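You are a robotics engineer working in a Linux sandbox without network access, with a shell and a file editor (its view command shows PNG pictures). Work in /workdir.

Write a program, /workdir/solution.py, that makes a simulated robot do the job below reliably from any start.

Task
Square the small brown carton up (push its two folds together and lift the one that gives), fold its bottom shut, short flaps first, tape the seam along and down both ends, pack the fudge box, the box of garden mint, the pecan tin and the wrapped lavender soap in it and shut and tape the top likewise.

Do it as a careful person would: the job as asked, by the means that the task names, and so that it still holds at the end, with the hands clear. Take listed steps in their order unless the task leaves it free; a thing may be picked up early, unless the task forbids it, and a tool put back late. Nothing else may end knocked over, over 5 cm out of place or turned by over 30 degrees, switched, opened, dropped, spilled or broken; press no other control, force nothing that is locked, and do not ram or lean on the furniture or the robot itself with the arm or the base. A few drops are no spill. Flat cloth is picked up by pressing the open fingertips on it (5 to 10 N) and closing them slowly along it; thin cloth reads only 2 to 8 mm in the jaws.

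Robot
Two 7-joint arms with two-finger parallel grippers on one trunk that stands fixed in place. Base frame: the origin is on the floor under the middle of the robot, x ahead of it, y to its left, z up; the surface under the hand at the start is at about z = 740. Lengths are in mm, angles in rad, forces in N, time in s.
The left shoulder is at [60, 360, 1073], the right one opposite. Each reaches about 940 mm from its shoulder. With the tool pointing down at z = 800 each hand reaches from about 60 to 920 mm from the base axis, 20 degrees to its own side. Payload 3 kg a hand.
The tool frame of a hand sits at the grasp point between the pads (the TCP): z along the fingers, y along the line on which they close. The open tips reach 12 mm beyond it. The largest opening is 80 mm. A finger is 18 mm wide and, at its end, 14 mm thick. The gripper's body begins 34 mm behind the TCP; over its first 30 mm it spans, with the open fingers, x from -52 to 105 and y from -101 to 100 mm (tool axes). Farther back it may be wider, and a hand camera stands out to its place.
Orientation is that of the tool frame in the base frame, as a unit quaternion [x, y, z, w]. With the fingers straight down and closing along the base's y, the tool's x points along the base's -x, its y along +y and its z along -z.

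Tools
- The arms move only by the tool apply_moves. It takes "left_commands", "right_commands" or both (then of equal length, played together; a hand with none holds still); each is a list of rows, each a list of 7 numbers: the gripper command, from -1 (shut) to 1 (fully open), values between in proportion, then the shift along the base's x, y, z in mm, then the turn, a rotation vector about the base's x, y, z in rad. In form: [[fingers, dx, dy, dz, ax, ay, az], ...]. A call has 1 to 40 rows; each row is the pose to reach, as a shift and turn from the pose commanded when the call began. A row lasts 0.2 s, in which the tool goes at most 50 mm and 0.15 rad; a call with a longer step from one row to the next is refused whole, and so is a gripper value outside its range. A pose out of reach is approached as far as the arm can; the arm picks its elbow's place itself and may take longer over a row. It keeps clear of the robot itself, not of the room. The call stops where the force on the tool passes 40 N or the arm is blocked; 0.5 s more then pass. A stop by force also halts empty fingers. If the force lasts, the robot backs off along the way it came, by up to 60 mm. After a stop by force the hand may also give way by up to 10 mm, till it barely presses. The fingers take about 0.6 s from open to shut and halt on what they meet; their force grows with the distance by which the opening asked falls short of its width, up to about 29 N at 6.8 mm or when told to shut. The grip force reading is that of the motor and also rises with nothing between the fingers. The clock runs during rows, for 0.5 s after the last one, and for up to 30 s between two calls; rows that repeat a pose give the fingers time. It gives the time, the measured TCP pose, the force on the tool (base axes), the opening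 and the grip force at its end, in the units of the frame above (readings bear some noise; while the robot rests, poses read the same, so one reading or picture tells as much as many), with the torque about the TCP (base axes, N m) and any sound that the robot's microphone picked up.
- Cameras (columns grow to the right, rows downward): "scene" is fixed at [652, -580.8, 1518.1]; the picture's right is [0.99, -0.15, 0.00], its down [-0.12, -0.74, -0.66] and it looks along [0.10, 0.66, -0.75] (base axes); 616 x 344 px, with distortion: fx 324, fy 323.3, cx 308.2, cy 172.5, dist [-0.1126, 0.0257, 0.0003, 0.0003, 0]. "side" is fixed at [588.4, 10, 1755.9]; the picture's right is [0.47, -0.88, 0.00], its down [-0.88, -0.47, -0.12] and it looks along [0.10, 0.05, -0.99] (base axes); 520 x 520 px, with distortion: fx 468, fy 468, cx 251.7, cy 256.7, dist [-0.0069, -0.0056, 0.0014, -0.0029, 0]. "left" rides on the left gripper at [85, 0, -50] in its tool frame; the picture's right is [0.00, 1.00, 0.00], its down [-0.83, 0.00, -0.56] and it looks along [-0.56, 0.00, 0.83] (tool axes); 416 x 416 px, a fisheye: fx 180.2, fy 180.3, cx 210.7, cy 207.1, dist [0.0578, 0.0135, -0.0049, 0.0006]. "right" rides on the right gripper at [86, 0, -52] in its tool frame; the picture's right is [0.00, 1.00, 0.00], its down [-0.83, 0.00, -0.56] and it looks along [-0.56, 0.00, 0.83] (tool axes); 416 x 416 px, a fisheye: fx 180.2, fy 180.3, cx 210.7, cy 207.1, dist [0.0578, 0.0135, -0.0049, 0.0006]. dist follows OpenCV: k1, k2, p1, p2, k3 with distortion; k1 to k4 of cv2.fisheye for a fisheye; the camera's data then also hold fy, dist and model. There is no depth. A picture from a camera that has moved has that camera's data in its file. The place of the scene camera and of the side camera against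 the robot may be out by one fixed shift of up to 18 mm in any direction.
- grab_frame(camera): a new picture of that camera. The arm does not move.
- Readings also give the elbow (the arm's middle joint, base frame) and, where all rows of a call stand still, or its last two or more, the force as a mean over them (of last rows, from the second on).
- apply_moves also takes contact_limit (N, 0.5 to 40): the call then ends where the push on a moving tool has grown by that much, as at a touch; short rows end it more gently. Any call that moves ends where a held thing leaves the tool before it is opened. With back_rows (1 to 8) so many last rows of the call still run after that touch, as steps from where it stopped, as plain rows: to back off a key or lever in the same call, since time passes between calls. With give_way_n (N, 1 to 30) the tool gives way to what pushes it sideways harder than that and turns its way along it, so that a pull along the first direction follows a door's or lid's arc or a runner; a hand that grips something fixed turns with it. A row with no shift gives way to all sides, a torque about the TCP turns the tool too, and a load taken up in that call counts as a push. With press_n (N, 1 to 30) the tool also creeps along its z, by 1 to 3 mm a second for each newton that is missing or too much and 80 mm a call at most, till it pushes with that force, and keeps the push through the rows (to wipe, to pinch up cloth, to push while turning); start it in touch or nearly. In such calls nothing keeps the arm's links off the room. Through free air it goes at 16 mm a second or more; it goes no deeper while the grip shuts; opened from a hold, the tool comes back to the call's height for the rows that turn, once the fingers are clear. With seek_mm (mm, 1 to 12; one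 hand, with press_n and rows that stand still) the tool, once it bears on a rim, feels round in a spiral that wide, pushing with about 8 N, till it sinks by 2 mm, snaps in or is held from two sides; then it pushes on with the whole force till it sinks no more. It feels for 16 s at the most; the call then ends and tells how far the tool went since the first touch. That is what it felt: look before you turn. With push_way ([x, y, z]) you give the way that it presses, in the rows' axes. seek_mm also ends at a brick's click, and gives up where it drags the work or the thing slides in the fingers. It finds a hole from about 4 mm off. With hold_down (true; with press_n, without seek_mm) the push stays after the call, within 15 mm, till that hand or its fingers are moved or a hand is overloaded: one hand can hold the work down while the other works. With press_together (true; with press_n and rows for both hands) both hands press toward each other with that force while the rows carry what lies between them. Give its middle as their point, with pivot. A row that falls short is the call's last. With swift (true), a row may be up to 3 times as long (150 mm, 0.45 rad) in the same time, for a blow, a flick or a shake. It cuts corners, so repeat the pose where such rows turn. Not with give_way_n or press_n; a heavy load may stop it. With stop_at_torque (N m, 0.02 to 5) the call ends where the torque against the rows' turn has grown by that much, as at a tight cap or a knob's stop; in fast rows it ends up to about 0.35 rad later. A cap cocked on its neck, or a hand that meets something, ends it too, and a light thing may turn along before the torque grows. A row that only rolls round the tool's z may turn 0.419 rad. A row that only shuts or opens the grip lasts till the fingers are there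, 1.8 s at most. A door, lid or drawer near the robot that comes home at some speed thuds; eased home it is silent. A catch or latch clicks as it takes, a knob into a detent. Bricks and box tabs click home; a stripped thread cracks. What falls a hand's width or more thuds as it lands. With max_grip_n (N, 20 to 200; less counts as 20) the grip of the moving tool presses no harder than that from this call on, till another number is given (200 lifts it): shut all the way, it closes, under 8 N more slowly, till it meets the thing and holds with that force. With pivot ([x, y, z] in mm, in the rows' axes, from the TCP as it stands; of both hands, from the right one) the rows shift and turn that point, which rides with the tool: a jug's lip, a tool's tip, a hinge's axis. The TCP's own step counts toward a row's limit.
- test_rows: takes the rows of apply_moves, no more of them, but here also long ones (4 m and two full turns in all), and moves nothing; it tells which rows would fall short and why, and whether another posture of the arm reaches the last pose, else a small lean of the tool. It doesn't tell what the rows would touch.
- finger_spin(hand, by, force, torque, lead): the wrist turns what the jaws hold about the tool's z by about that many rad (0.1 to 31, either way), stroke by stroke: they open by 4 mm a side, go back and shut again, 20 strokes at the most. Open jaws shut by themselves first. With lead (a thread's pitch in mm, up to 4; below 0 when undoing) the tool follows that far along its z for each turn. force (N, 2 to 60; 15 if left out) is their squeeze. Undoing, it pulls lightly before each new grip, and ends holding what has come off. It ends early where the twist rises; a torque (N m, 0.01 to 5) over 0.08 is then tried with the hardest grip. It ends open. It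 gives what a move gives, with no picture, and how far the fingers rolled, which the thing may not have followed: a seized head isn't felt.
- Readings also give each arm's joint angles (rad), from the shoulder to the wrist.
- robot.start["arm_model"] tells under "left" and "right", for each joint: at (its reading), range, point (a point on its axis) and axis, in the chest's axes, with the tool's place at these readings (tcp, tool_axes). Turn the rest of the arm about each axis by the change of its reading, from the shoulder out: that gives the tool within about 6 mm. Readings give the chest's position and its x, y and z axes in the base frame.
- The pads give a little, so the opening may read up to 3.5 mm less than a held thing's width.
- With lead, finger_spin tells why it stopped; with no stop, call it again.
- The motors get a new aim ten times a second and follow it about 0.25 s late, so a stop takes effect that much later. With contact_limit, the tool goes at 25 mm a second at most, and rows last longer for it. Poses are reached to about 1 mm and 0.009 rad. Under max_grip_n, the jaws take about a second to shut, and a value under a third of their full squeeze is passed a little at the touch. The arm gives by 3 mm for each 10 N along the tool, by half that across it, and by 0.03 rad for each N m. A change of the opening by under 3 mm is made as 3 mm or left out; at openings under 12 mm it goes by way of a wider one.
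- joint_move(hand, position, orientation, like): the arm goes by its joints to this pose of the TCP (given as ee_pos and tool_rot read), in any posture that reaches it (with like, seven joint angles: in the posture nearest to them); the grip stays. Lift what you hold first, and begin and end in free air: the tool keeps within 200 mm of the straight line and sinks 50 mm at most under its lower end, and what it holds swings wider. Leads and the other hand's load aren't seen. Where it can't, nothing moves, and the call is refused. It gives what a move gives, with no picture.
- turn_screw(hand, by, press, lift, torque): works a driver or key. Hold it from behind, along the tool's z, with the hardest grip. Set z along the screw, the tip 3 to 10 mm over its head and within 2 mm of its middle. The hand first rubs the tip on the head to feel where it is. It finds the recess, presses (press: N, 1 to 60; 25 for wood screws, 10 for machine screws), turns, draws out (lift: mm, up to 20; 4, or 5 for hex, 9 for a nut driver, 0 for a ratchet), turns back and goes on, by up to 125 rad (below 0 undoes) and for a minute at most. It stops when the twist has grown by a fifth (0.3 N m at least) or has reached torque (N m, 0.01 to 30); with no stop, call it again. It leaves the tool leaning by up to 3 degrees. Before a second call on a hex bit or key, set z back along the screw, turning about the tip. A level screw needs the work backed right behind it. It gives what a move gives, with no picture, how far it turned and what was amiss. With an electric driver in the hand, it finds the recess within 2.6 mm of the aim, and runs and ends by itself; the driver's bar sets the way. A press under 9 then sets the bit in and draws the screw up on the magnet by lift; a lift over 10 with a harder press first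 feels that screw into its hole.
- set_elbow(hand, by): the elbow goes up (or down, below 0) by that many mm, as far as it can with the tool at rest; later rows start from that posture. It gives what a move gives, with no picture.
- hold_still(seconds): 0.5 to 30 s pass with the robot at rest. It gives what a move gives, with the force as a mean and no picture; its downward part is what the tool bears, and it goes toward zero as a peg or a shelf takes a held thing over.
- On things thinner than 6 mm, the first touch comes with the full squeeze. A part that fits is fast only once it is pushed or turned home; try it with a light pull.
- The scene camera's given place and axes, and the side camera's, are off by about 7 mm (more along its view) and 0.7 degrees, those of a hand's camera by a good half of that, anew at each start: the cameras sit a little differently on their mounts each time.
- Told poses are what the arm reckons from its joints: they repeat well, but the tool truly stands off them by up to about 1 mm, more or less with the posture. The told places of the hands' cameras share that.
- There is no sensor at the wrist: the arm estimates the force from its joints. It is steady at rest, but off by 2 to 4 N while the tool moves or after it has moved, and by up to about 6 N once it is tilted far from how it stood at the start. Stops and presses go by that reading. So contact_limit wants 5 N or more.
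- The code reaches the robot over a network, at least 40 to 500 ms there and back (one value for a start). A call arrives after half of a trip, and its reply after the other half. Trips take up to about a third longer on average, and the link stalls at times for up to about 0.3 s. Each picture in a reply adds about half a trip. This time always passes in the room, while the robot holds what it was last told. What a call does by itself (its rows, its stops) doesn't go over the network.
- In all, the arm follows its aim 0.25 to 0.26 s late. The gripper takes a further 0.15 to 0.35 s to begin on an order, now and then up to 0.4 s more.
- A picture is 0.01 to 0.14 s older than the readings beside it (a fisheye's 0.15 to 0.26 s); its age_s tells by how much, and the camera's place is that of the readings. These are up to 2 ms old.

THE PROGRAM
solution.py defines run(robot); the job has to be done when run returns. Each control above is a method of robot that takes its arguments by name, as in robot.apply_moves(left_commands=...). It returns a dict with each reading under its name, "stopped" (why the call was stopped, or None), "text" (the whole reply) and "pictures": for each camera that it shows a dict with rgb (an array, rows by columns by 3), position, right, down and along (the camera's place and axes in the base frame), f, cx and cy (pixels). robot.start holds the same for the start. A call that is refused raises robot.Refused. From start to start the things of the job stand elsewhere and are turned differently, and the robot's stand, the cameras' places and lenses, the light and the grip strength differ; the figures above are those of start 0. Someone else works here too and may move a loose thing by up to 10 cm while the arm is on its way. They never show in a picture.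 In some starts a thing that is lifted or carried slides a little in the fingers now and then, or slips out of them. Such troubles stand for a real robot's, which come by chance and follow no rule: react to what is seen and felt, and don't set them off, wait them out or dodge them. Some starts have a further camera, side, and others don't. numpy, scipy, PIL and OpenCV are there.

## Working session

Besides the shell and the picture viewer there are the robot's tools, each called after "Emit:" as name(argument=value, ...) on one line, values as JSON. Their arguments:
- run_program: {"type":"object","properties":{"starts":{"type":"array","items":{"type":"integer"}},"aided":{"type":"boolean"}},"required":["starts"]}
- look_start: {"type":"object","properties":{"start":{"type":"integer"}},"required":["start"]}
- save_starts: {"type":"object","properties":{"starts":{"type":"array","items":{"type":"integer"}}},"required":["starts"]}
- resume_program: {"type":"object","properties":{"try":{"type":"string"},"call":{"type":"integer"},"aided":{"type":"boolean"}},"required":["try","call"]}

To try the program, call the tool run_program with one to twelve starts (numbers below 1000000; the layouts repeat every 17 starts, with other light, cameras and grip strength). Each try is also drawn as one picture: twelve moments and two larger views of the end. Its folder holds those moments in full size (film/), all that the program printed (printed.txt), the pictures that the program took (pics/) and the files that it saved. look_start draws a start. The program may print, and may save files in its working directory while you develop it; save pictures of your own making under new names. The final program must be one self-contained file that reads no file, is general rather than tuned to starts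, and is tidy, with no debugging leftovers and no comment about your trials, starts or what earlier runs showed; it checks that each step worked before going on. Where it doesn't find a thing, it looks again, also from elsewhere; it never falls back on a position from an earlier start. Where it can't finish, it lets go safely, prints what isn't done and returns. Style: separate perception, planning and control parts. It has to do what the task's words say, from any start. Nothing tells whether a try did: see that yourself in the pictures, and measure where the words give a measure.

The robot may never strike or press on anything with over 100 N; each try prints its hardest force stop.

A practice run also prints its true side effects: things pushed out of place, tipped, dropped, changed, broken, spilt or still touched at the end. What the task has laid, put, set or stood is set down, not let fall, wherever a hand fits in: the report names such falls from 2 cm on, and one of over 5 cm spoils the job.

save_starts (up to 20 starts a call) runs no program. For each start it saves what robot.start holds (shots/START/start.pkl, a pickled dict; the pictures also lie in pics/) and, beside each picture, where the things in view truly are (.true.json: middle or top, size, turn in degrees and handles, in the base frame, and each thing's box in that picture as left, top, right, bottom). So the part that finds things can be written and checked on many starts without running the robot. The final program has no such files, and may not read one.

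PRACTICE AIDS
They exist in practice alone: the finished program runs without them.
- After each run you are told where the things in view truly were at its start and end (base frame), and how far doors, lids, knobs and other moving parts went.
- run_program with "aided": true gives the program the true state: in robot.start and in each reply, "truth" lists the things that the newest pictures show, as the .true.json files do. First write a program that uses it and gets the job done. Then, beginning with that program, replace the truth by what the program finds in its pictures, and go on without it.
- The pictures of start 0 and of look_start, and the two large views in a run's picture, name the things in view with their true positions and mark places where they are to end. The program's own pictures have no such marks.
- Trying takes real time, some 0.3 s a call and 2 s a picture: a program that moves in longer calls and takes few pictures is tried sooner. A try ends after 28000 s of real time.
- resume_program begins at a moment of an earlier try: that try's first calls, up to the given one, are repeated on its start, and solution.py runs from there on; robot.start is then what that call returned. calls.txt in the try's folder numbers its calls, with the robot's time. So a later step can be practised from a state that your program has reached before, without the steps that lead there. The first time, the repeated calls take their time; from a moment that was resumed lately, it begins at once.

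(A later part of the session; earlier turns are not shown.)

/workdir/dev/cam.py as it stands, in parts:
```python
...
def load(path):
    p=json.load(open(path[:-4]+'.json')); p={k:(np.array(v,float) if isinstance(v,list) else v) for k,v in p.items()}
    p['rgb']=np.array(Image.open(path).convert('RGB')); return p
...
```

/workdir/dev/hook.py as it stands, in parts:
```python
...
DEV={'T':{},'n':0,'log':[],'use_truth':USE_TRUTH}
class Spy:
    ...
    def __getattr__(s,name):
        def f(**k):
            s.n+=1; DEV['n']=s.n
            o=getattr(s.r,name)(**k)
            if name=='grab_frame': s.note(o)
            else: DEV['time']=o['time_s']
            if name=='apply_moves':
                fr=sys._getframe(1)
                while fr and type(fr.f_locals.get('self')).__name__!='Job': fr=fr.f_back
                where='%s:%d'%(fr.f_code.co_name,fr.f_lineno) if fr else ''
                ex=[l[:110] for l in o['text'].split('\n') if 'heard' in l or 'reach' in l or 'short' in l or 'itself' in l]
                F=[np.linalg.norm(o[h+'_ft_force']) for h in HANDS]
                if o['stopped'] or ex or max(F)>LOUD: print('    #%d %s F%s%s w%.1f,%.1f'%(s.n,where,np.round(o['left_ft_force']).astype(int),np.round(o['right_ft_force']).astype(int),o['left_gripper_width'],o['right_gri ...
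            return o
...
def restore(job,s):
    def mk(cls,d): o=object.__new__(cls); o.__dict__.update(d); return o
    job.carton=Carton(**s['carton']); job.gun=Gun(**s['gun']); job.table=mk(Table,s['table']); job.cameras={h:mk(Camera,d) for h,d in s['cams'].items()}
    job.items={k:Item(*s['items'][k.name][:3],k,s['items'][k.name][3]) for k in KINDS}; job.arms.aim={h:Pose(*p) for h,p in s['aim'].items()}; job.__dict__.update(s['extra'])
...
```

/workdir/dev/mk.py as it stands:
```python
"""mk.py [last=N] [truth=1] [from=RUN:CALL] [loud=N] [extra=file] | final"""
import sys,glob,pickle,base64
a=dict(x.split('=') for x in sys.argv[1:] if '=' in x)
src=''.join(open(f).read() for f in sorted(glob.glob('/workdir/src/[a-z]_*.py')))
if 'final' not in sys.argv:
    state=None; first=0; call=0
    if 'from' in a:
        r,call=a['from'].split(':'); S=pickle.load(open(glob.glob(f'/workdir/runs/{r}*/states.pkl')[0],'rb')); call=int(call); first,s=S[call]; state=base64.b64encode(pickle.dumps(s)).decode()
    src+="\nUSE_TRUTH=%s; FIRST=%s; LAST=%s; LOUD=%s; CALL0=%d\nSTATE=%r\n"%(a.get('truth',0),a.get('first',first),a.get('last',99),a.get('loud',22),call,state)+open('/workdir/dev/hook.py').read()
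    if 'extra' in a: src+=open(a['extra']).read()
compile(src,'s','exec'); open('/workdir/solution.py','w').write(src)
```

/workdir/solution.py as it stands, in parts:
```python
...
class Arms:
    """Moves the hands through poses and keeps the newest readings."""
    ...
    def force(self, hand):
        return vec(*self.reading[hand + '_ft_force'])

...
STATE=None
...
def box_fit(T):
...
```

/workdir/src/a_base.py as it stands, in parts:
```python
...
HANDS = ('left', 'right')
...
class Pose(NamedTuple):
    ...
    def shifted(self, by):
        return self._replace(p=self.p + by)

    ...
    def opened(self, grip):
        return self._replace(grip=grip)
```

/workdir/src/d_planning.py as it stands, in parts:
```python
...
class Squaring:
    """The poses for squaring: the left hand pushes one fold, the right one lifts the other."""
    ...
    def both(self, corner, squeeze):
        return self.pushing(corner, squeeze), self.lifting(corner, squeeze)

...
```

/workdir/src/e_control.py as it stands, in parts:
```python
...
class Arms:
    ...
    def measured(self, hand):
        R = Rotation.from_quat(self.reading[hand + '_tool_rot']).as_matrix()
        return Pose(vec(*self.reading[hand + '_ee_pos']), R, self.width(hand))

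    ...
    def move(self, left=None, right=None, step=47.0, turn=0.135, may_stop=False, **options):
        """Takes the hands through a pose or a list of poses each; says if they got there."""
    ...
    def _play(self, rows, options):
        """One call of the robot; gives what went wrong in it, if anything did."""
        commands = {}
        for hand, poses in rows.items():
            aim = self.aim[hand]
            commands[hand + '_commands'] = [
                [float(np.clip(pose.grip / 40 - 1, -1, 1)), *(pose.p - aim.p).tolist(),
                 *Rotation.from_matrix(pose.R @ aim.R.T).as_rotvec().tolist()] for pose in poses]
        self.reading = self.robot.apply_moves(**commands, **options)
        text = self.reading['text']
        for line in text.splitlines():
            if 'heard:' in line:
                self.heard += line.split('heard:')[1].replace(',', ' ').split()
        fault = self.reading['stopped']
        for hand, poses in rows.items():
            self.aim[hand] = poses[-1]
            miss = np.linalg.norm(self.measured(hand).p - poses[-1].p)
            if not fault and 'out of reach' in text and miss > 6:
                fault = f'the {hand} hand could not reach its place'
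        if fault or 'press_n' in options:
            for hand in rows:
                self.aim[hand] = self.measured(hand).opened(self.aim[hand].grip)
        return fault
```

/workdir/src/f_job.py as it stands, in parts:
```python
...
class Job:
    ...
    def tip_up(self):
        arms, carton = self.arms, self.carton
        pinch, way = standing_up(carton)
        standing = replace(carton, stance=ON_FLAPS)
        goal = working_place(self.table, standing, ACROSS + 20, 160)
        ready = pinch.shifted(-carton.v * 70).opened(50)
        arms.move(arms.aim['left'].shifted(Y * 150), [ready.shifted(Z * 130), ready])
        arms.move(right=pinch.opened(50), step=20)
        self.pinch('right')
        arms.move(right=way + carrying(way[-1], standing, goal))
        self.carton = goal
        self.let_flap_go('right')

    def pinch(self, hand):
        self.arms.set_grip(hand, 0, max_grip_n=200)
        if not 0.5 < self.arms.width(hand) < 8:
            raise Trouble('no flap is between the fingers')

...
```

```bash
cd /workdir; python - <<'E'
import re
p='src/f_job.py'; s=open(p).read()
s=s.replace("ready = pinch.shifted(-carton.v * 70).opened(50)","ready = pinch.shifted(-carton.v * 50).opened(50)")
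open(p,'w').write(s)
p='src/e_control.py'; s=open(p).read()
s=s.replace("""            miss = np.linalg.norm(self.measured(hand).p - poses[-1].p)
            if not fault and 'out of reach' in text and miss > 6:
                fault = f'the {hand} hand could not reach its place'
""","""            miss = np.linalg.norm(self.measured(hand).p - poses[-1].p)
            if not fault and 'out of reach' in text and miss > 6:
                fault = 'a hand could not reach its place'
""")
open(p,'w').write(s)
p='dev/hook.py'; s=open(p).read()
s=s.replace("""            if name=='apply_moves':
""","""            if name=='joint_move': print('    #%d joint_move'%s.n,k['hand'],DEV.get('q',{}).get(k['hand']),'->',np.round(o[k['hand']+'_joint angles'],1).tolist())
            if name!='grab_frame': DEV['q']={h:np.round(o[h+'_joint angles'],1).tolist() for h in HANDS}
            if name=='apply_moves':
""")
open(p,'w').write(s)
E
python dev/mk.py truth=0
```

```text
(no output)
```

Emit:
run_program(starts=[4,2], aided=true)

```text
start 4: the program ran to its end; ended at 293 s after 123 calls; force stops 1, the hardest at 43 N; side effects: cp gun on the floor; picture: runs/068_start4/film.png
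truly, at the start (base frame, mm): small brown carton middle [592.0, -70.0, 742.0], turned -62.0 degrees; fudge box middle [626.0, 228.0, 760.0], turned -81.0 degrees; small brown carton inside top [553.0, -91.0, 818.0], turned -62.0 degrees; box of garden mint middle [724.0, 244.0, 764.0], turned -81.0 degrees; pecan tin middle [641.0, 133.0, 763.0], turned -81.0 degrees; wrapped lavender soap middle [735.0, 148.0, 757.0], turned -81.0 degrees; small brown carton back bottom flap middle [585.0, -244.0, 751.0], turned to 0.0 degrees (shut 90.0, open 0.0); small brown carton back wall middle [663.0, -202.0, 751.0], turned to 178.0 degrees (shut 90.0, open 0.0); lid middle [650.0, 560.0, 1010.0], turned 90.0 degrees; small brown carton back top flap middle [741.0, -160.0, 751.0], turned to 0.0 degrees (shut 90.0, open 0.0); wooden gift tray middle [682.0, 192.0, 745.0], turned -81.0 degrees; small brown carton front bottom flap middle [514.0, -112.0, 742.0], turned to 0.0 degrees (shut 90.0, open 0.0); small brown carton left bottom flap middle [503.0, -83.0, 748.0], turned to 0.0 degrees (shut 90.0, open 0.0); small brown carton left wall middle [578.0, -43.0, 748.0], turned to 2.0 degrees (shut 90.0, open 0.0); small brown carton front top flap middle [671.0, -28.0, 742.0], turned to 0.0 degrees (shut 90.0, open 0.0); small brown carton left top flap middle [653.0, -3.0, 748.0], turned to 0.0 degrees (shut 90.0, open 0.0)
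truly, at the end (base frame, mm): small brown carton middle [594.0, -197.0, 866.0], turned -19.0 degrees; fudge box middle [626.0, 228.0, 760.0], turned -81.0 degrees; small brown carton inside top [619.0, -124.0, 911.0], turned -19.0 degrees; box of garden mint middle [724.0, 244.0, 764.0], turned -81.0 degrees; pecan tin middle [659.0, 158.0, 763.0], turned -81.0 degrees; wrapped lavender soap middle [735.0, 148.0, 757.0], turned -81.0 degrees; small brown carton front bottom flap middle [606.0, -160.0, 917.0], turned to 90.3 degrees (shut 90.0, open 0.0); small brown carton back bottom flap middle [637.0, -89.0, 917.0], turned to 90.3 degrees (shut 90.0, open 0.0); small brown carton left bottom flap middle [556.0, -104.0, 912.0], turned to 92.0 degrees (shut 90.0, open 0.0); small brown carton right bottom flap middle [687.0, -146.0, 913.0], turned to 90.0 degrees (shut 90.0, open 0.0); small brown carton back wall middle [649.0, -53.0, 866.0], turned to 92.2 degrees (shut 90.0, open 0.0); small brown carton left wall middle [520.0, -90.0, 866.0], turned to 87.8 degrees (shut 90.0, open 0.0); small brown carton right wall middle [723.0, -159.0, 866.0], turned to 87.8 degrees (shut 90.0, open 0.0); small brown carton front top flap middle [594.0, -196.0, 778.0], turned to 0.2 degrees (shut 90.0, open 0.0); small brown carton left top flap middle [520.0, -90.0, 782.0], turned to 0.0 degrees (shut 90.0, open 0.0); small brown carton back top flap middle [649.0, -54.0, 778.0], turned to 1.4 degrees (shut 90.0, open 0.0)
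truly, parts that move: small brown carton back bottom flap turns from 90 (shut) to 0 (open) degrees: 0 at the start, -1.4 to 90.3 on the way, 90.3 at the end; small brown carton back wall turns from 90 (shut) to 0 (open) degrees: 178 at the start, 45 to 178 on the way, 92.2 at the end; small brown carton back top flap turns from 90 (shut) to 0 (open) degrees: 0 at the start, 0 to 1.6 on the way, 1.4 at the end; small brown carton front bottom flap turns from 90 (shut) to 0 (open) degrees: 0 at the start, -1.8 to 90.3 on the way, 90.3 at the end; small brown carton left bottom flap turns from 90 (shut) to 0 (open) degrees: 0 at the start, 0 to 151.9 on the way, 92 at the end; small brown carton left wall turns from 90 (shut) to 0 (open) degrees: 2 at the start, 2 to 135 on the way, 87.8 at the end; small brown carton front top flap turns from 90 (shut) to 0 (open) degrees: 0 at the start, -0.1 to 1.4 on the way, 0.2 at the end; small brown carton left top flap turns from 90 (shut) to 0 (open) degrees: 0 at the start, 0 to 0 on the way, 0 at the end
2, 0.2, 0.9, -1.2]
== 3 folding the bottom shut #58 t125
  look #65 t150 laps(623,-113,-90) c88 F[88, 91, 0, -2] a0.71 | true laps(621,-112,-90) c88 F[90, 92, -1, -1] 1.0s
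    #66 joint_move left [-0.1, -0.0, 0.6, 2.0, 0.4, 0.8, -0.9] -> [-0.1, -0.0, 0.6, 2.0, 0.4, 0.8, -0.9]
    #67 joint_move right [0.9, -0.3, -0.7, 2.2, 0.2, 0.9, -1.2] -> [0.9, -0.3, -0.7, 2.2, 0.2, 0.9, -1.2]
  look #77 t173 laps(620,-126,-20) c87 F[88, 91, -2, -1] a0.75 | true laps(619,-125,-20) c87 F[89, 92, -1, 0] 1.0s
    #78 joint_move left [-0.0, 0.0, 0.6, 2.0, 0.3, 0.8, -0.9] -> [-0.0, 0.0, 0.6, 2.0, 0.3, 0.8, -0.9]
  look #85 t195 laps(620,-126,-20) c88 F[88, 90, 51, 49] a0.76 | true laps(619,-125,-20) c88 F[89, 92, 50, 50] 0.7s
    #86 joint_move left [-0.1, 0.0, 0.6, 2.0, 0.3, 0.8, -0.9] -> [-0.1, 0.0, 0.6, 2.0, 0.3, 0.8, -0.9]
    #87 joint_move right [0.6, -0.3, -0.5, 2.2, 0.3, 1.0, -1.3] -> [0.8, -0.3, -0.7, 2.2, 0.2, 0.9, -1.2]
== 4 taping the bottom #87 t198
  gun #93 (667,-508,1) a0.54 err [ 3.  -2.4 -0.1] ([740.0, 798.0], 0)
    #101 tape_seam:1378 F[-3  1 16][ 3 -1 -1] w78.9,22.4  heard: rip, rip, rip
    #105 tape_seam:1383 F[-6  2 19][-1  1  2] w39.8,22.4  heard: rip, rip, rip, rip, rip
    #106 tape_seam:1384 F[ 6 -3 16][-14   4   4] w39.4,22.4  heard: rip
    #107 tape_seam:1384 F[ 4 -2 17][-2  1 -5] w39.4,22.1  heard: rip
    #109 tape_seam:1386 F[ 5 -3 17][-12   4  -4] w39.4,22.1  heard: rip, rip
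    #110 tape_seam:1387 F[ 2 -1 18][-2  1 -6] w39.4,22.1  heard: snap
    #112 put_gun_back:1410 F[-1  0  0][-4  1 -5] w39.8,22.1  right hand out of reach, approached as far as the arm can: row 2 (row 2: the arm would meet the robot's body; 
Starting the step anew: a hand could not reach its place
    #114 withdraw:1212 F[-1 -1  1][-4  1 -1] w54.1,37.1  right hand out of reach, approached as far as the arm can: row 1 (row 1: the arm would meet the robot's body; 
    #115 withdraw:1213 F[-1  0  0][-3  0 -1] w54.1,37.1  right hand out of reach, approached as far as the arm can: row 1 (row 1: the arm would meet the robot's body; 
    #116 views_from:1175 F[0 1 2][-1  0 -2] w79.9,79.9  heard: thud, thud
  look #118 t286 laps(623,-125,-19) c88 F[85, 91, 82, 70] a0.82 | true laps(621,-125,-19) c88 F[90, 92, 90, 90] 0.6s
    #119 joint_move left [-0.9, 0.4, 1.6, 2.0, -0.2, 0.8, -0.5] -> [0.1, 0.0, 0.4, 2.0, 0.4, 0.8, -0.9]
    #120 joint_move right [0.9, -0.3, -0.7, 2.2, 0.2, 0.9, -1.2] -> [0.9, -0.3, -0.7, 2.2, 0.2, 0.9, -1.2]
FAILED the carton does not come out as it should

start 2: the program ran to its end; ended at 133 s after 55 calls; force stops 3, the hardest at 46 N; side effects: none; picture: runs/068_start2/film.png
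truly, at the start (base frame, mm): small brown carton middle [640.0, -72.0, 742.0], turned -86.0 degrees; fudge box middle [624.0, 131.0, 760.0], turned 70.0 degrees; small brown carton inside top [595.0, -75.0, 818.0], turned -86.0 degrees; box of garden mint middle [530.0, 165.0, 764.0], turned 70.0 degrees; pecan tin middle [657.0, 222.0, 763.0], turned 70.0 degrees; wrapped lavender soap middle [567.0, 254.0, 757.0], turned 70.0 degrees; wooden gift tray middle [592.0, 190.0, 745.0], turned 70.0 degrees; small brown carton back bottom flap middle [561.0, -227.0, 751.0], turned to 0.0 degrees (shut 90.0, open 0.0); small brown carton back wall middle [650.0, -221.0, 751.0], turned to 178.0 degrees (shut 90.0, open 0.0); small brown carton right bottom flap middle [567.0, -257.0, 744.0], turned to -0.0 degrees (shut 90.0, open 0.0); small brown carton right wall middle [652.0, -252.0, 744.0], turned to 2.0 degrees (shut 90.0, open 0.0); small brown carton front bottom flap middle [551.0, -78.0, 742.0], turned to 0.0 degrees (shut 90.0, open 0.0); lid middle [650.0, 560.0, 1010.0], turned 90.0 degrees; small brown carton left bottom flap middle [553.0, -47.0, 748.0], turned to 0.0 degrees (shut 90.0, open 0.0); small brown carton left wall middle [638.0, -42.0, 748.0], turned to 2.0 degrees (shut 90.0, open 0.0); small brown carton back top flap middle [738.0, -215.0, 751.0], turned to 0.0 degrees (shut 90.0, open 0.0)
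truly, at the end (base frame, mm): small brown carton middle [654.0, -214.0, 742.0], turned -88.0 degrees; fudge box middle [624.0, 131.0, 760.0], turned 70.0 degrees; box of garden mint middle [530.0, 165.0, 764.0], turned 70.0 degrees; pecan tin middle [657.0, 222.0, 763.0], turned 70.0 degrees; wrapped lavender soap middle [567.0, 254.0, 757.0], turned 70.0 degrees; small brown carton back bottom flap middle [566.0, -231.0, 895.0], turned to 0.0 degrees (shut 90.0, open 0.0); small brown carton back wall middle [655.0, -228.0, 895.0], turned to 95.4 degrees (shut 90.0, open 0.0); small brown carton right bottom flap middle [573.0, -331.0, 818.0], turned to -0.0 degrees (shut 90.0, open 0.0); small brown carton back top flap middle [744.0, -225.0, 895.0], turned to 0.1 degrees (shut 90.0, open 0.0); small brown carton right wall middle [658.0, -328.0, 818.0], turned to 84.6 degrees (shut 90.0, open 0.0); small brown carton left bottom flap middle [566.0, -117.0, 819.0], turned to 0.0 degrees (shut 90.0, open 0.0); small brown carton left wall middle [651.0, -114.0, 819.0], turned to 84.6 degrees (shut 90.0, open 0.0); small brown carton right top flap middle [743.0, -325.0, 818.0], turned to -0.0 degrees (shut 90.0, open 0.0); small brown carton left top flap middle [736.0, -112.0, 819.0], turned to 0.1 degrees (shut 90.0, open 0.0); small brown carton front bottom flap middle [566.0, -217.0, 742.0], turned to 0.2 degrees (shut 90.0, open 0.0); blue tape gun middle [671.0, -483.0, 769.0], turned 10.0 degrees
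truly, parts that move: small brown carton back bottom flap turns from 90 (shut) to 0 (open) degrees: 0 at the start, 0 to 0 on the way, 0 at the end; small brown carton back wall turns from 90 (shut) to 0 (open) degrees: 178 at the start, 45 to 178 on the way, 95.4 at the end; small brown carton right bottom flap turns from 90 (shut) to 0 (open) degrees: -0 at the start, -0 to -0 on the way, -0 at the end; small brown carton right wall turns from 90 (shut) to 0 (open) degrees: 2 at the start, 2 to 135 on the way, 84.6 at the end; small brown carton front bottom flap turns from 90 (shut) to 0 (open) degrees: 0 at the start, 0 to 0.2 on the way, 0.2 at the end; small brown carton left bottom flap turns from 90 (shut) to 0 (open) degrees: 0 at the start, 0 to 0 on the way, 0 at the end; small brown carton left wall turns from 90 (shut) to 0 (open) degrees: 2 at the start, 2 to 135 on the way, 84.6 at the end; small brown carton back top flap turns from 90 (shut) to 0 (open) degrees: 0 at the start, 0 to 0.1 on the way, 0.1 at the end
== 0 finding the things #0 t0
  gun #12 (671,-484,10) a0.65 err [ 0.3 -1.2  0.1] ([740.0, 798.0], 0)
  fudge box #12 (631,129,70) a0.98 err [ 6.8 -1.9 -0.3] ([744.0, 776.0], 0)
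  box of garden mint #12 (533,166,70) a0.99 err [3.3 0.6 0.1] ([744.0, 784.0], 0)
  pecan tin #12 (662,222,-7) a0.94 err [ 4.5 -0.1 12.8] ([744.0, 782.0], 0)
  wrapped lavender soap #12 (572,260,-22) a0.72 err [ 4.8  6.1 -1.7] ([744.0, 770.0], 0)
  edge 456.0 ying(645,-147,-87) c2 F[0, 0, 0, 0] [ 3.8  1.2 -0.1 -0.  -0.3 -0.3] [ 0.   0.9  1.8  0.  -0.4  0.4]
== 1 squaring the carton #12 t14
    #15 push_folds:1249 F[-4 26  5][  2 -27   2] w0.0,0.0 
    #20 push_folds:1257 F[ 1  1 -2][ 0 -2  2] w0.0,71.4 stopped in row 12 (left hand): the force on the tool passed its limit at 40 N (the reading
Starting the step anew: stopped in row 12 (left hand): the force on the tool passed its limit at 40 N (the readings are from after the stop); the commanded pose is now the measured one
  look #26 t54 ying(646,-188,-88) c28 F[3, -2, -3, 0] a0.85 | true ying(646,-188,-87) c27 F[0, 0, 0, 0] 1.8s
    #29 push_folds:1249 F[-3 30  6][ -1 -29  11] w0.0,0.0 
    #37 push_folds:1263 F[ 0 -2  0][ 1 -1  4] w0.0,70.4 stopped in row 21 (right hand): the force on the tool passed its limit at 40 N (the readin
Starting the step anew: stopped in row 21 (right hand): the force on the tool passed its limit at 40 N (the readings are from after the stop); the commanded pose is now the measured one
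  look #43 t106 ying(632,-172,-87) c29 F[2, -8, -8, 0] a0.26 | true ying(651,-220,-88) c86 F[0, 0, 0, 0] 2.4s
    #44 joint_move left [0.1, 0.3, 0.5, 1.9, 0.2, 0.6, -0.7] -> [0.0, 0.3, 0.7, 1.9, 0.1, 0.6, -0.7]
    #46 push_folds:1248 F[ 1 -1 -1][2 0 6] w0.0,9.9 stopped in row 5 (right hand): the force on the tool passed its limit at 46 N (the reading
Starting the step anew: stopped in row 5 (right hand): the force on the tool passed its limit at 46 N (the readings are from after the stop); the commanded pose is now the measured one
  look #52 t127 ying(643,-167,-86) c30 F[4, -10, -7, -1] a0.28 | true ying(654,-221,-88) c85 F[0, 0, 0, 0] 2.5s
FAILED the carton does not come out as it should
```

```bash
cd /workdir; cat runs/068_start2/calls.txt | sed -n 13,42p | cut -c1-200; head -40 runs/068_start4/printed.txt | cut -c1-200
```

```text
13 20.9 s apply_moves
14 23.0 s apply_moves
15 25.5 s apply_moves
16 32.0 s apply_moves
17 35.7 s apply_moves
18 39.0 s apply_moves
19 40.1 s apply_moves
20 43.0 s apply_moves
21 44.3 s apply_moves
22 45.6 s apply_moves
23 48.7 s apply_moves
24 53.8 s apply_moves
25 53.9 s grab_frame
26 54.2 s grab_frame
27 61.1 s apply_moves
28 63.2 s apply_moves
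29 65.5 s apply_moves
30 72.0 s apply_moves
31 75.7 s apply_moves
32 79.2 s apply_moves
33 80.2 s apply_moves
34 85.3 s apply_moves
35 87.0 s apply_moves
36 89.5 s apply_moves
37 94.8 s apply_moves
38 97.0 s apply_moves
39 98.3 s apply_moves
40 100.5 s apply_moves
41 105.6 s apply_moves
42 105.8 s grab_frame
== 0 finding the things #0 t0
  gun #12 (667,-508,1) a0.63 err [ 3.1 -1.9 -0.1] ([740.0, 798.0], 0)
  fudge box #12 (630,228,-81) a0.95 err [4.4 0.1 0.1] ([744.0, 776.0], 0)
  box of garden mint #12 (726,243,-81) a0.97 err [ 1.8 -1.3 -0.3] ([744.0, 784.0], 0)
  pecan tin #12 (643,130,7) a0.95 err [ 2.1 -2.8 -1.8] ([744.0, 782.0], 0)
  wrapped lavender soap #12 (745,148,5) a0.84 err [10.  -0.1 -4.5] ([744.0, 770.0], 0)
  edge 456.0 ying(628,-137,-62) c2 F[0, 0, 0, 0] [-1.3 -0.1  6.   0.1 -0.5  0.1] [-0.6 -2.5 -1.9 -0.1  0.3  0.3]
== 1 squaring the carton #12 t14
  look #19 t29 ying(651,-129,-89) c3 F[3, 0, 1, 0] a0.97 | true ying(650,-129,-89) c2 F[0, 0, 0, 0] 0.5s
    #20 joint_move left [-0.0, 0.3, 0.6, 2.0, 0.2, 0.6, -0.9] -> [-0.2, 0.3, 0.7, 2.0, 0.1, 0.5, -0.8]
    #23 push_folds:1249 F[ 0 27  5][  0 -25   0] w0.0,0.0 
    #31 push_folds:1263 F[-1 -2  2][0 0 4] w0.0,70.0 stopped in row 21 (right hand): the force on the tool passed its limit at 43 N (the readin
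Starting the step anew: stopped in row 21 (right hand): the force on the tool passed its limit at 43 N (the readings are from after the stop); the commanded pose is now the measured one
  look #37 t80 ying(619,-178,-90) c86 F[0, 2, 0, -4] a0.33 | true ying(655,-178,-90) c86 F[0, 0, 0, 0] 2.4s
    #38 joint_move left [-0.2, 0.3, 0.7, 2.0, 0.1, 0.5, -0.8] -> [-0.2, 0.3, 0.7, 2.0, 0.1, 0.5, -0.8]
== 2 standing the carton up #38 t84
    #39 tip_up:1280 F[ 0 -1  1][-4  0 -1] w79.9,50.0  right hand out of reach, approached as far as the arm can: row 11 (row 11: the arm would meet the robot's body
Starting the step anew: a hand could not reach its place
  look #45 t95 ying(655,-178,-90) c85 F[-2, 1, -1, -4] a0.75 | true ying(655,-177,-90) c86 F[0, 0, 0, 0] 1.1s
    #46 joint_move left [-0.2, 0.2, 0.9, 2.0, 0.1, 0.7, -0.7] -> [-0.0, 0.2, 0.7, 2.0, 0.2, 0.7, -0.7]
    #47 joint_move right [-1.1, -0.3, 1.0, 2.3, 0.8, 1.1, -1.7] -> [0.7, -0.2, -0.7, 2.3, 0.3, 0.9, -1.4]
  look #56 t119 laps(621,-108,-90) c85 F[0, 3, 0, 1] a0.71 | true laps(622,-108,-90) c85 F[0, 0, 0, 0] 1.0s
    #57 joint_move left [-0.1, -0.0, 0.6, 2.0, 0.4, 0.8, -0.9] -> [-0.1, -0.0, 0.6, 2.0, 0.4, 0.8, -0.9]
    #58 joint_move right [1.5, -0.7, -1.2, 2.2, -0.3, 0.9, -0.8] -> [0.8, -0.3, -0.7, 2.2, 0.2, 0.9, -1.2]
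== 3 folding the bottom shut #58 t125
  look #65 t150 laps(623,-113,-90) c88 F[88, 91, 0, -2] a0.71 | true laps(621,-112,-90) c88 F[90, 92, -1, -1] 1.0s
    #66 joint_move left [-0.1, -0.0, 0.6, 2.0, 0.4, 0.8, -0.9] -> [-0.1, -0.0, 0.6, 2.0, 0.4, 0.8, -0.9]
    #67 joint_move right [0.9, -0.3, -0.7, 2.2, 0.2, 0.9, -1.2] -> [0.9, -0.3, -0.7, 2.2, 0.2, 0.9, -1.2]
  look #77 t173 laps(620,-126,-20) c87 F[88, 91, -2, -1] a0.75 | true laps(619,-125,-20) c87 F[89, 92, -1, 0] 1.0s
    #78 joint_move left [-0.0, 0.0, 0.6, 2.0, 0.3, 0.8, -0.9] -> [-0.0, 0.0, 0.6, 2.0, 0.3, 0.8, -0.9]
  look #85 t195 laps(620,-126,-20) c88 F[88, 90, 51, 49] a0.76 | true laps(619,-125,-20) c88 F[89, 92, 50, 50] 0.7s
    #86 joint_move left [-0.1, 0.0, 0.6, 2.0, 0.3, 0.8, -0.9] -> [-0.1, 0.0, 0.6, 2.0, 0.3, 0.8, -0.9]
    #87 joint_move right [0.6, -0.3, -0.5, 2.2, 0.3, 1.0, -1.3] -> [0.8, -0.3, -0.7, 2.2, 0.2, 0.9, -1.2]
== 4 taping the bottom #87 t198
  gun #93 (667,-508,1) a0.54 err [ 3.  -2.4 -0.1] ([740.0, 798.0], 0)
    #101 tape_seam:1378 F[-3  1 16][ 3 -1 -1] w78.9,22.4  heard: rip, rip, rip
    #105 tape_seam:1383 F[-6  2 19][-1  1  2] w39.8,22.4  heard: rip, rip, rip, rip, rip
    #106 tape_seam:1384 F[ 6 -3 16][-14   4   4] w39.4,22.4  heard: rip
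    #107 tape_seam:1384 F[ 4 -2 17][-2  1 -5] w39.4,22.1  heard: rip
    #109 tape_seam:1386 F[ 5 -3 17][-12   4  -4] w39.4,22.1  heard: rip, rip
```

View /workdir/runs/068_start2/film.png

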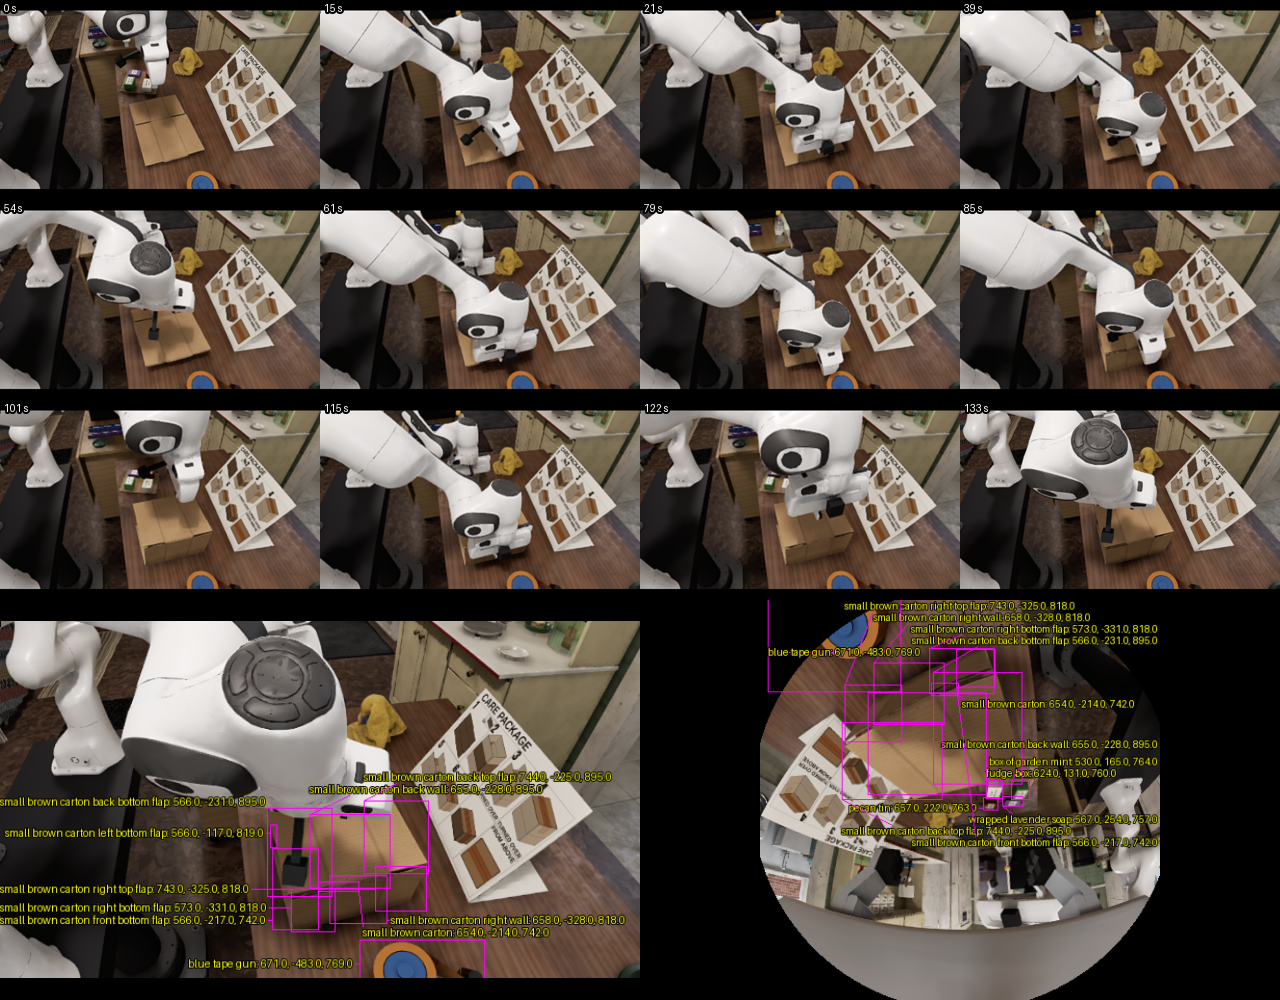

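```bash
cd /workdir; cat > dev/x_chunk.py <<'E'

_play=Arms._play
def play(self,rows,options):
    fr=sys._getframe(1)
    while fr and type(fr.f_locals.get('self')).__name__!='Job': fr=fr.f_back
    n=max(map(len,rows.values()))
    if not fr or fr.f_code.co_name not in CHUNK or options or n<8: return _play(self,rows,options)
    k=CHUNK[fr.f_code.co_name]
    for i in range(0,n,k):
        f=_play(self,{h:r[i:i+k] for h,r in rows.items()},options)
        T={t['name']:t for t in self.reading.get('truth') or []}; b=box_fit(T)
        print('      L%d r%d'%(fr.f_lineno,i+k),*[np.round(self.force(h)).astype(int) for h in HANDS],*[np.round(self.measured(h).p-self.aim[h].p).astype(int) for h in HANDS],'z%.0f'%self.aim['right'].p[2],b and (np.round(b[0]).astype(int),b[2],round(math.degrees(math.asin(b[1][2,0])))))
        if f: return f
Arms._play=play
E
(echo "CHUNK={'push_folds':3}"; cat dev/x_chunk.py) > dev/x.py; python dev/mk.py from=068_start2:12 last=1 extra=dev/x.py; grep -n "push_folds" solution.py
```

```text
1231:        self.until(lambda: self.carton.corner > 75, self.push_folds, loose=())
1244:    def push_folds(self):
1602:CHUNK={'push_folds':3}
```

Emit:
resume_program(try="068_start2", call=12, aided=true)

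```text
start 2: the program ran to its end; ended at 83 s after 43 calls; force stops 1, the hardest at 40 N; side effects: none; picture: runs/069_start2/film.png
truly, at the start (base frame, mm): small brown carton middle [640.0, -72.0, 742.0], turned -86.0 degrees; fudge box middle [624.0, 131.0, 760.0], turned 70.0 degrees; small brown carton inside top [595.0, -75.0, 818.0], turned -86.0 degrees; box of garden mint middle [530.0, 165.0, 764.0], turned 70.0 degrees; pecan tin middle [657.0, 222.0, 763.0], turned 70.0 degrees; wrapped lavender soap middle [567.0, 254.0, 757.0], turned 70.0 degrees; wooden gift tray middle [592.0, 190.0, 745.0], turned 70.0 degrees; small brown carton back bottom flap middle [561.0, -227.0, 751.0], turned to 0.0 degrees (shut 90.0, open 0.0); small brown carton back wall middle [650.0, -221.0, 751.0], turned to 178.0 degrees (shut 90.0, open 0.0); small brown carton right bottom flap middle [567.0, -257.0, 744.0], turned to -0.0 degrees (shut 90.0, open 0.0); small brown carton right wall middle [652.0, -252.0, 744.0], turned to 2.0 degrees (shut 90.0, open 0.0); small brown carton front bottom flap middle [551.0, -78.0, 742.0], turned to 0.0 degrees (shut 90.0, open 0.0); lid middle [650.0, 560.0, 1010.0], turned 90.0 degrees; small brown carton left bottom flap middle [553.0, -47.0, 748.0], turned to 0.0 degrees (shut 90.0, open 0.0); small brown carton left wall middle [638.0, -42.0, 748.0], turned to 2.0 degrees (shut 90.0, open 0.0); small brown carton back top flap middle [738.0, -215.0, 751.0], turned to 0.0 degrees (shut 90.0, open 0.0)
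truly, at the end (base frame, mm): fudge box middle [624.0, 131.0, 760.0], turned 70.0 degrees; small brown carton inside top [673.0, -56.0, 818.0], turned -91.0 degrees; box of garden mint middle [530.0, 165.0, 764.0], turned 70.0 degrees; pecan tin middle [657.0, 222.0, 763.0], turned 70.0 degrees; wrapped lavender soap middle [567.0, 254.0, 757.0], turned 70.0 degrees; small brown carton back wall middle [716.0, -178.0, 835.0], turned to 143.4 degrees (shut 90.0, open 0.0); small brown carton back bottom flap middle [627.0, -176.0, 835.0], turned to -0.2 degrees (shut 90.0, open 0.0); small brown carton back top flap middle [805.0, -179.0, 835.0], turned to 0.5 degrees (shut 90.0, open 0.0); small brown carton right wall middle [715.0, -224.0, 787.0], turned to 36.6 degrees (shut 90.0, open 0.0); small brown carton left wall middle [719.0, -11.0, 790.0], turned to 36.6 degrees (shut 90.0, open 0.0); small brown carton right bottom flap middle [630.0, -222.0, 787.0], turned to 0.5 degrees (shut 90.0, open 0.0); small brown carton left bottom flap middle [634.0, -10.0, 790.0], turned to 0.3 degrees (shut 90.0, open 0.0); small brown carton right top flap middle [800.0, -225.0, 787.0], turned to 1.1 degrees (shut 90.0, open 0.0); small brown carton left top flap middle [804.0, -13.0, 790.0], turned to 0.6 degrees (shut 90.0, open 0.0); small brown carton front bottom flap middle [629.0, -56.0, 743.0], turned to 1.2 degrees (shut 90.0, open 0.0); wooden gift tray middle [592.0, 190.0, 745.0], turned 70.0 degrees
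truly, parts that move: small brown carton back bottom flap turns from 90 (shut) to 0 (open) degrees: 0 at the start, -0.2 to 0 on the way, -0.2 at the end; small brown carton back wall turns from 90 (shut) to 0 (open) degrees: 178 at the start, 128 to 178 on the way, 143.4 at the end; small brown carton right bottom flap turns from 90 (shut) to 0 (open) degrees: -0 at the start, -0 to 0.5 on the way, 0.5 at the end; small brown carton right wall turns from 90 (shut) to 0 (open) degrees: 2 at the start, 2 to 52 on the way, 36.6 at the end; small brown carton front bottom flap turns from 90 (shut) to 0 (open) degrees: 0 at the start, 0 to 1.2 on the way, 1.2 at the end; small brown carton left bottom flap turns from 90 (shut) to 0 (open) degrees: 0 at the start, 0 to 0.3 on the way, 0.3 at the end; small brown carton left wall turns from 90 (shut) to 0 (open) degrees: 2 at the start, 2 to 52 on the way, 36.6 at the end; small brown carton back top flap turns from 90 (shut) to 0 (open) degrees: 0 at the start, 0 to 0.5 on the way, 0.5 at the end
 2 -4  1] [ 1  3 -1] [-1 -3  1] z841 (array([ 646, -164,  792]), 39.099999999999994, -1)
      L1250 r18 [0 4 0] [ 1 -3  2] [ 1  3 -1] [-1 -2  1] z859 (array([ 647, -172,  802]), 48.900000000000006, -2)
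    #28 push_folds:1250 F[0 0 1][ 1 -3  1] w0.0,0.0 stopped in row 3 (left hand): the force on the tool passed its limit at 40 N (the readings
      L1250 r21 [0 0 1] [ 1 -3  1] [0 0 0] [0 0 0] z866 (array([ 647, -177,  806]), 51.900000000000006, -2)
Starting the step anew: stopped in row 3 (left hand): the force on the tool passed its limit at 40 N (the readings are from after the stop); the commanded pose is now the measured one
    #32 views_from:1175 F[ 0 -2  0][ 0  0 -1] w79.9,79.9  heard: thud
  look #34 t48 ying(772,-77,-180) c3 F[0, -5, -3, 7] a0.46 | true ying(717,-118,-91) c37 F[0, 0, 0, 1] 2.8s
      L1247 r3 [ 0 -2  1] [ 1  1 -1] [ 0 -1  1] [0 1 0] z988 (array([ 717, -118,  788]), 36.599999999999994, 0)
      L1247 r6 [-1 -1  0] [1 1 0] [0 0 0] [1 0 0] z959 (array([ 717, -118,  788]), 36.599999999999994, 0)
    #37 push_folds:1247 F[ 0 -1  0][1 0 1] w0.0,0.0  left hand out of reach, approached as far as the arm can: row 2 (row 2: the arm is stretched; short by 12.0 mm
      L1247 r9 [ 0 -1  0] [1 0 1] [0 0 0] [0 0 0] z941 (array([ 717, -118,  788]), 36.599999999999994, 0)
Starting the step anew: a hand could not reach its place
    #40 withdraw:1213 F[ 0 -1 -1][0 0 0] w13.9,13.9  left hand out of reach, approached as far as the arm can: row 2 (row 2: the arm is stretched; short by 17.0 mm
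  look #43 t61 ying(758,-76,-183) c54 F[-1, -3, -2, 7] a0.42 | true ying(717,-118,-271) c37 F[1, 1, -2, 7] 2.6s
      L1247 r3 [ 0 -2  0] [0 0 0] [ 0  0 -1] [0 0 0] z988 (array([ 717, -118,  789]), 36.599999999999994, 0)
    #45 push_folds:1247 F[ 0  0 -1][1 0 0] w0.0,0.0  left hand out of reach, approached as far as the arm can: row 3 (row 3: the arm is stretched; short by 14.0 mm
      L1247 r6 [ 0  0 -1] [1 0 0] [0 0 0] [0 0 0] z960 (array([ 717, -118,  789]), 36.599999999999994, 0)
Starting the step anew: a hand could not reach its place
    #48 withdraw:1213 F[ 1 -1 -2][0 0 0] w13.9,13.9  left hand out of reach, approached as far as the arm can: row 2 (row 2: the arm is stretched; short by 10.0 mm
  look #51 t73 ying(748,-151,-179) c59 F[0, -8, 1, 7] a0.44 | true ying(717,-118,-91) c37 F[0, 0, 0, 1] 2.6s
    #52 joint_move right [0.6, 0.3, -0.5, 1.8, 0.6, 1.0, -1.4] -> [-0.8, 0.5, 1.1, 1.8, -0.1, 0.9, -1.0]
FAILED the carton does not come out as it should
```

```bash
cd /workdir; head -24 runs/069_start2/printed.txt | cut -c1-170; ls runs/069_start2/film runs/069_start2/pics; cat runs/069_start2/calls.txt | sed -n 24,36p
```

```text
== 1 squaring the carton #0 t15
      L1247 r3 [0 0 0] [1 0 0] [1 0 0] [0 0 0] z895 (array([ 645, -147,  746]), 2.0, 0)
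      L1247 r6 [ 1 -1 -1] [1 0 0] [0 0 0] [0 0 0] z890 (array([ 645, -147,  746]), 2.0, 0)
      L1247 r9 [0 0 0] [0 1 0] [0 0 0] [0 0 0] z884 (array([ 645, -147,  746]), 2.0, 0)
      L1247 r12 [ 0 -2  0] [1 1 1] [0 0 0] [0 0 0] z879 (array([ 645, -147,  746]), 2.0, 0)
      L1247 r15 [ 0 -2  0] [0 0 1] [0 0 0] [0 0 0] z874 (array([ 645, -147,  746]), 2.0, 0)
      L1249 r3 [0 0 0] [0 0 1] [0 0 0] [0 0 0] z754 (array([ 645, -147,  746]), 2.0, 0)
      L1249 r6 [-2 12  3] [  1 -11   1] [1 6 0] [ 0 -6  0] z754 (array([ 645, -147,  746]), 2.0, 0)
    #21 push_folds:1249 F[-4 27  5][  2 -26   2] w0.0,0.0 
      L1249 r9 [-4 27  5] [  2 -26   2] [ 2 13  0] [  0 -14   0] z754 (array([ 646, -147,  746]), 2.0, 0)
    #22 push_folds:1250 F[-2 26  5][  2 -23   2] w0.0,0.0 
      L1250 r3 [-2 26  5] [  2 -23   2] [ 3 13  0] [  0 -12   0] z770 (array([ 646, -147,  754]), 7.900000000000006, 0)
      L1250 r6 [-2 19  3] [  2 -15   2] [2 9 0] [ 0 -9  1] z785 (array([ 646, -149,  762]), 14.099999999999994, 0)
      L1250 r9 [ 0 10  0] [  0 -10   4] [ 1  6 -1] [ 0 -5  0] z800 (array([ 645, -151,  769]), 20.099999999999994, 0)
      L1250 r12 [ 0  7 -1] [ 1 -5  1] [ 1  4 -1] [-1 -3 -1] z822 (array([ 645, -156,  781]), 26.599999999999994, 1)
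      L1250 r15 [ 0  4 -1] [ 2 -4  1] [ 1  3 -1] [-1 -3  1] z841 (array([ 646, -164,  792]), 39.099999999999994, -1)
      L1250 r18 [0 4 0] [ 1 -3  2] [ 1  3 -1] [-1 -2  1] z859 (array([ 647, -172,  802]), 48.900000000000006, -2)
    #28 push_folds:1250 F[0 0 1][ 1 -3  1] w0.0,0.0 stopped in row 3 (left hand): the force on the tool passed its limit at 40 N (the readings
      L1250 r21 [0 0 1] [ 1 -3  1] [0 0 0] [0 0 0] z866 (array([ 647, -177,  806]), 51.900000000000006, -2)
Starting the step anew: stopped in row 3 (left hand): the force on the tool passed its limit at 40 N (the readings are from after the stop); the commanded pose is now the
    #32 views_from:1175 F[ 0 -2  0][ 0  0 -1] w79.9,79.9  heard: thud
  look #34 t48 ying(772,-77,-180) c3 F[0, -5, -3, 7] a0.46 | true ying(717,-118,-91) c37 F[0, 0, 0, 1] 2.8s
      L1247 r3 [ 0 -2  1] [ 1  1 -1] [ 0 -1  1] [0 1 0] z988 (array([ 717, -118,  788]), 36.599999999999994, 0)
      L1247 r6 [-1 -1  0] [1 1 0] [0 0 0] [1 0 0] z959 (array([ 717, -118,  788]), 36.599999999999994, 0)
runs/069_start2/film:
00_0s.png
01_6s.png
02_21s.png
03_27s.png
04_32s.png
05_37s.png
06_48s.png
07_54s.png
08_59s.png
09_66s.png
10_80s.png
11_83s.png

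runs/069_start2/pics:
015_right.json
015_right.png
042_left.json
042_left.png
043_right.json
043_right.png
053_left.json
053_left.png
054_right.json
054_right.png
063_left.json
063_left.png
064_right.json
064_right.png
24 31.8 s apply_moves
25 33.0 s apply_moves
26 34.3 s apply_moves
27 35.6 s apply_moves
28 36.8 s apply_moves
29 38.1 s apply_moves
30 39.4 s apply_moves
31 42.5 s apply_moves
32 47.7 s apply_moves
33 47.8 s grab_frame
34 48.1 s grab_frame
35 52.0 s apply_moves
36 53.6 s apply_moves
```

View /workdir/runs/069_start2/film.png

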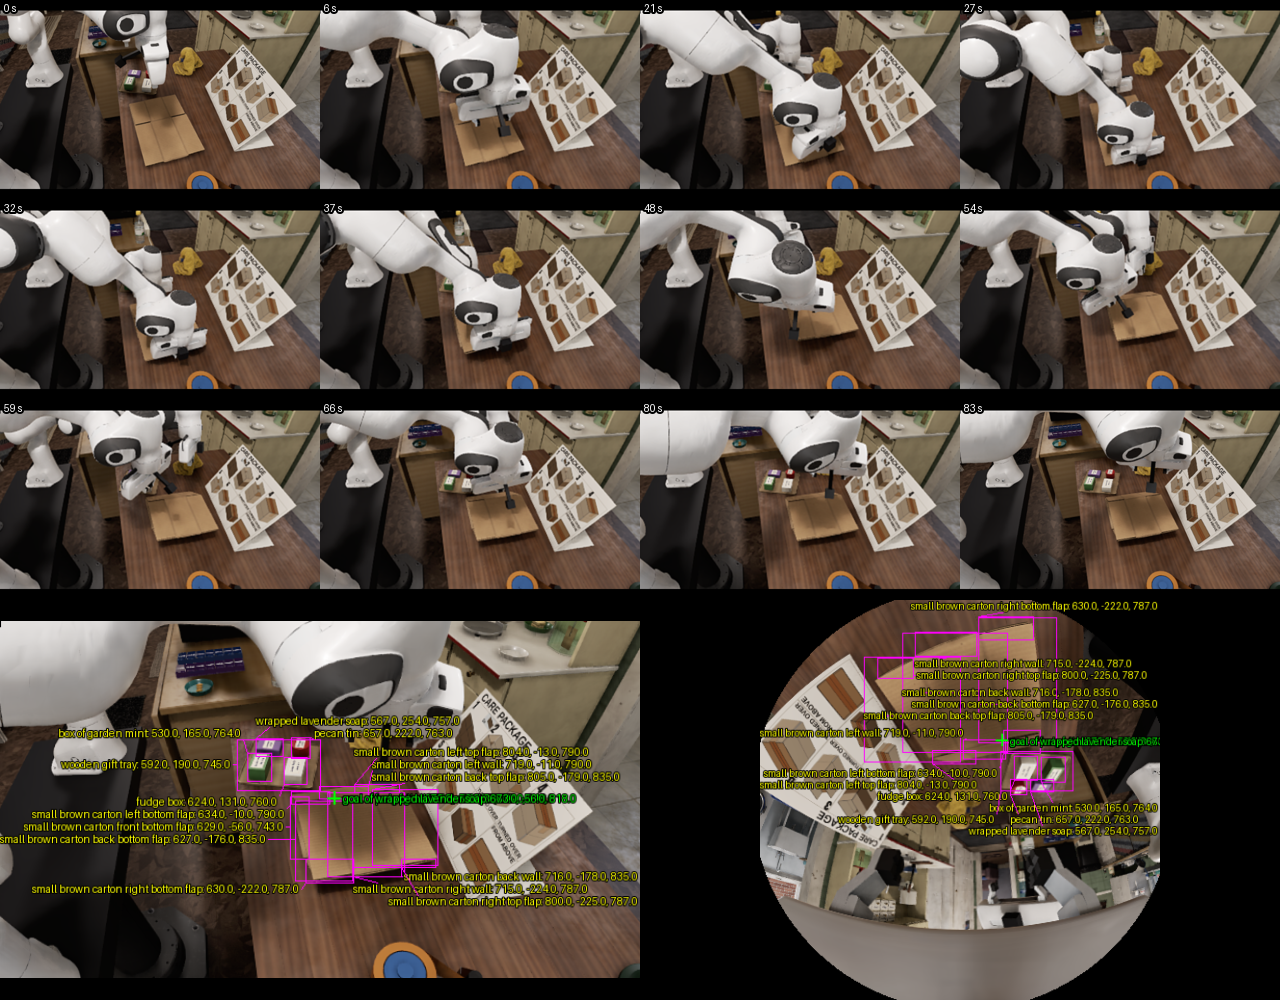

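```bash
cd /workdir; cat > dev/x.py <<'E'

def run(robot):
    job=Job(Spy(robot)); restore(job,pickle.loads(base64.b64decode(STATE))); a=job.arms
    a.aim={h:a.measured(h).opened(0) for h in HANDS}
    plan=Squaring(job.carton)
    for c in (50,52,53,54,55,56,57,58,60):
        ok=a.move(*plan.both(c,1),may_stop=True)
        T={t['name']:t for t in a.reading.get('truth') or []}; b=box_fit(T)
        print(c,ok,a.force('left'),a.reading['left_torque'],a.force('right'),a.measured('left').p,np.round(a.reading['left_joint angles'],2).tolist(),a.reading['left_elbow'],b and (b[0],b[2]))
        if c in (54,57) or not ok:
            for cam in ('scene','side','left'):
                try: robot.grab_frame(camera=cam)
                except robot.Refused: pass
        if not ok: break
E
python dev/mk.py from=068_start2:12 extra=dev/x.py; python - <<'E'
import json,pickle
L=pickle.load(open('/workdir/runs/068_start2/looks.pkl','rb'))
for k,t in L[0]['T'].items():
    if 'carton' not in k: print(k,t.get('centre'),t.get('size'),t.get('yaw'))
E
```

```text
fudge box [624.0, 131.0, 760.0] [78.0, 50.0, 32.0] 70.0
box of garden mint [530.0, 165.0, 764.0] [72.0, 48.0, 40.0] 70.0
pecan tin [657.0, 222.0, 763.0] [55.0, 55.0, 38.0] 70.0
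wrapped lavender soap [567.0, 254.0, 757.0] [50.0, 74.0, 26.0] 70.0
wooden gift tray [592.0, 190.0, 745.0] [200.0, 210.0, 10.0] 70.0
lid [650.0, 560.0, 1010.0] [32.0, 32.0, 13.0] 90.0
blue tape gun [671.0, -483.0, 769.0] [307.0, 125.0, 58.0] 10.0
```

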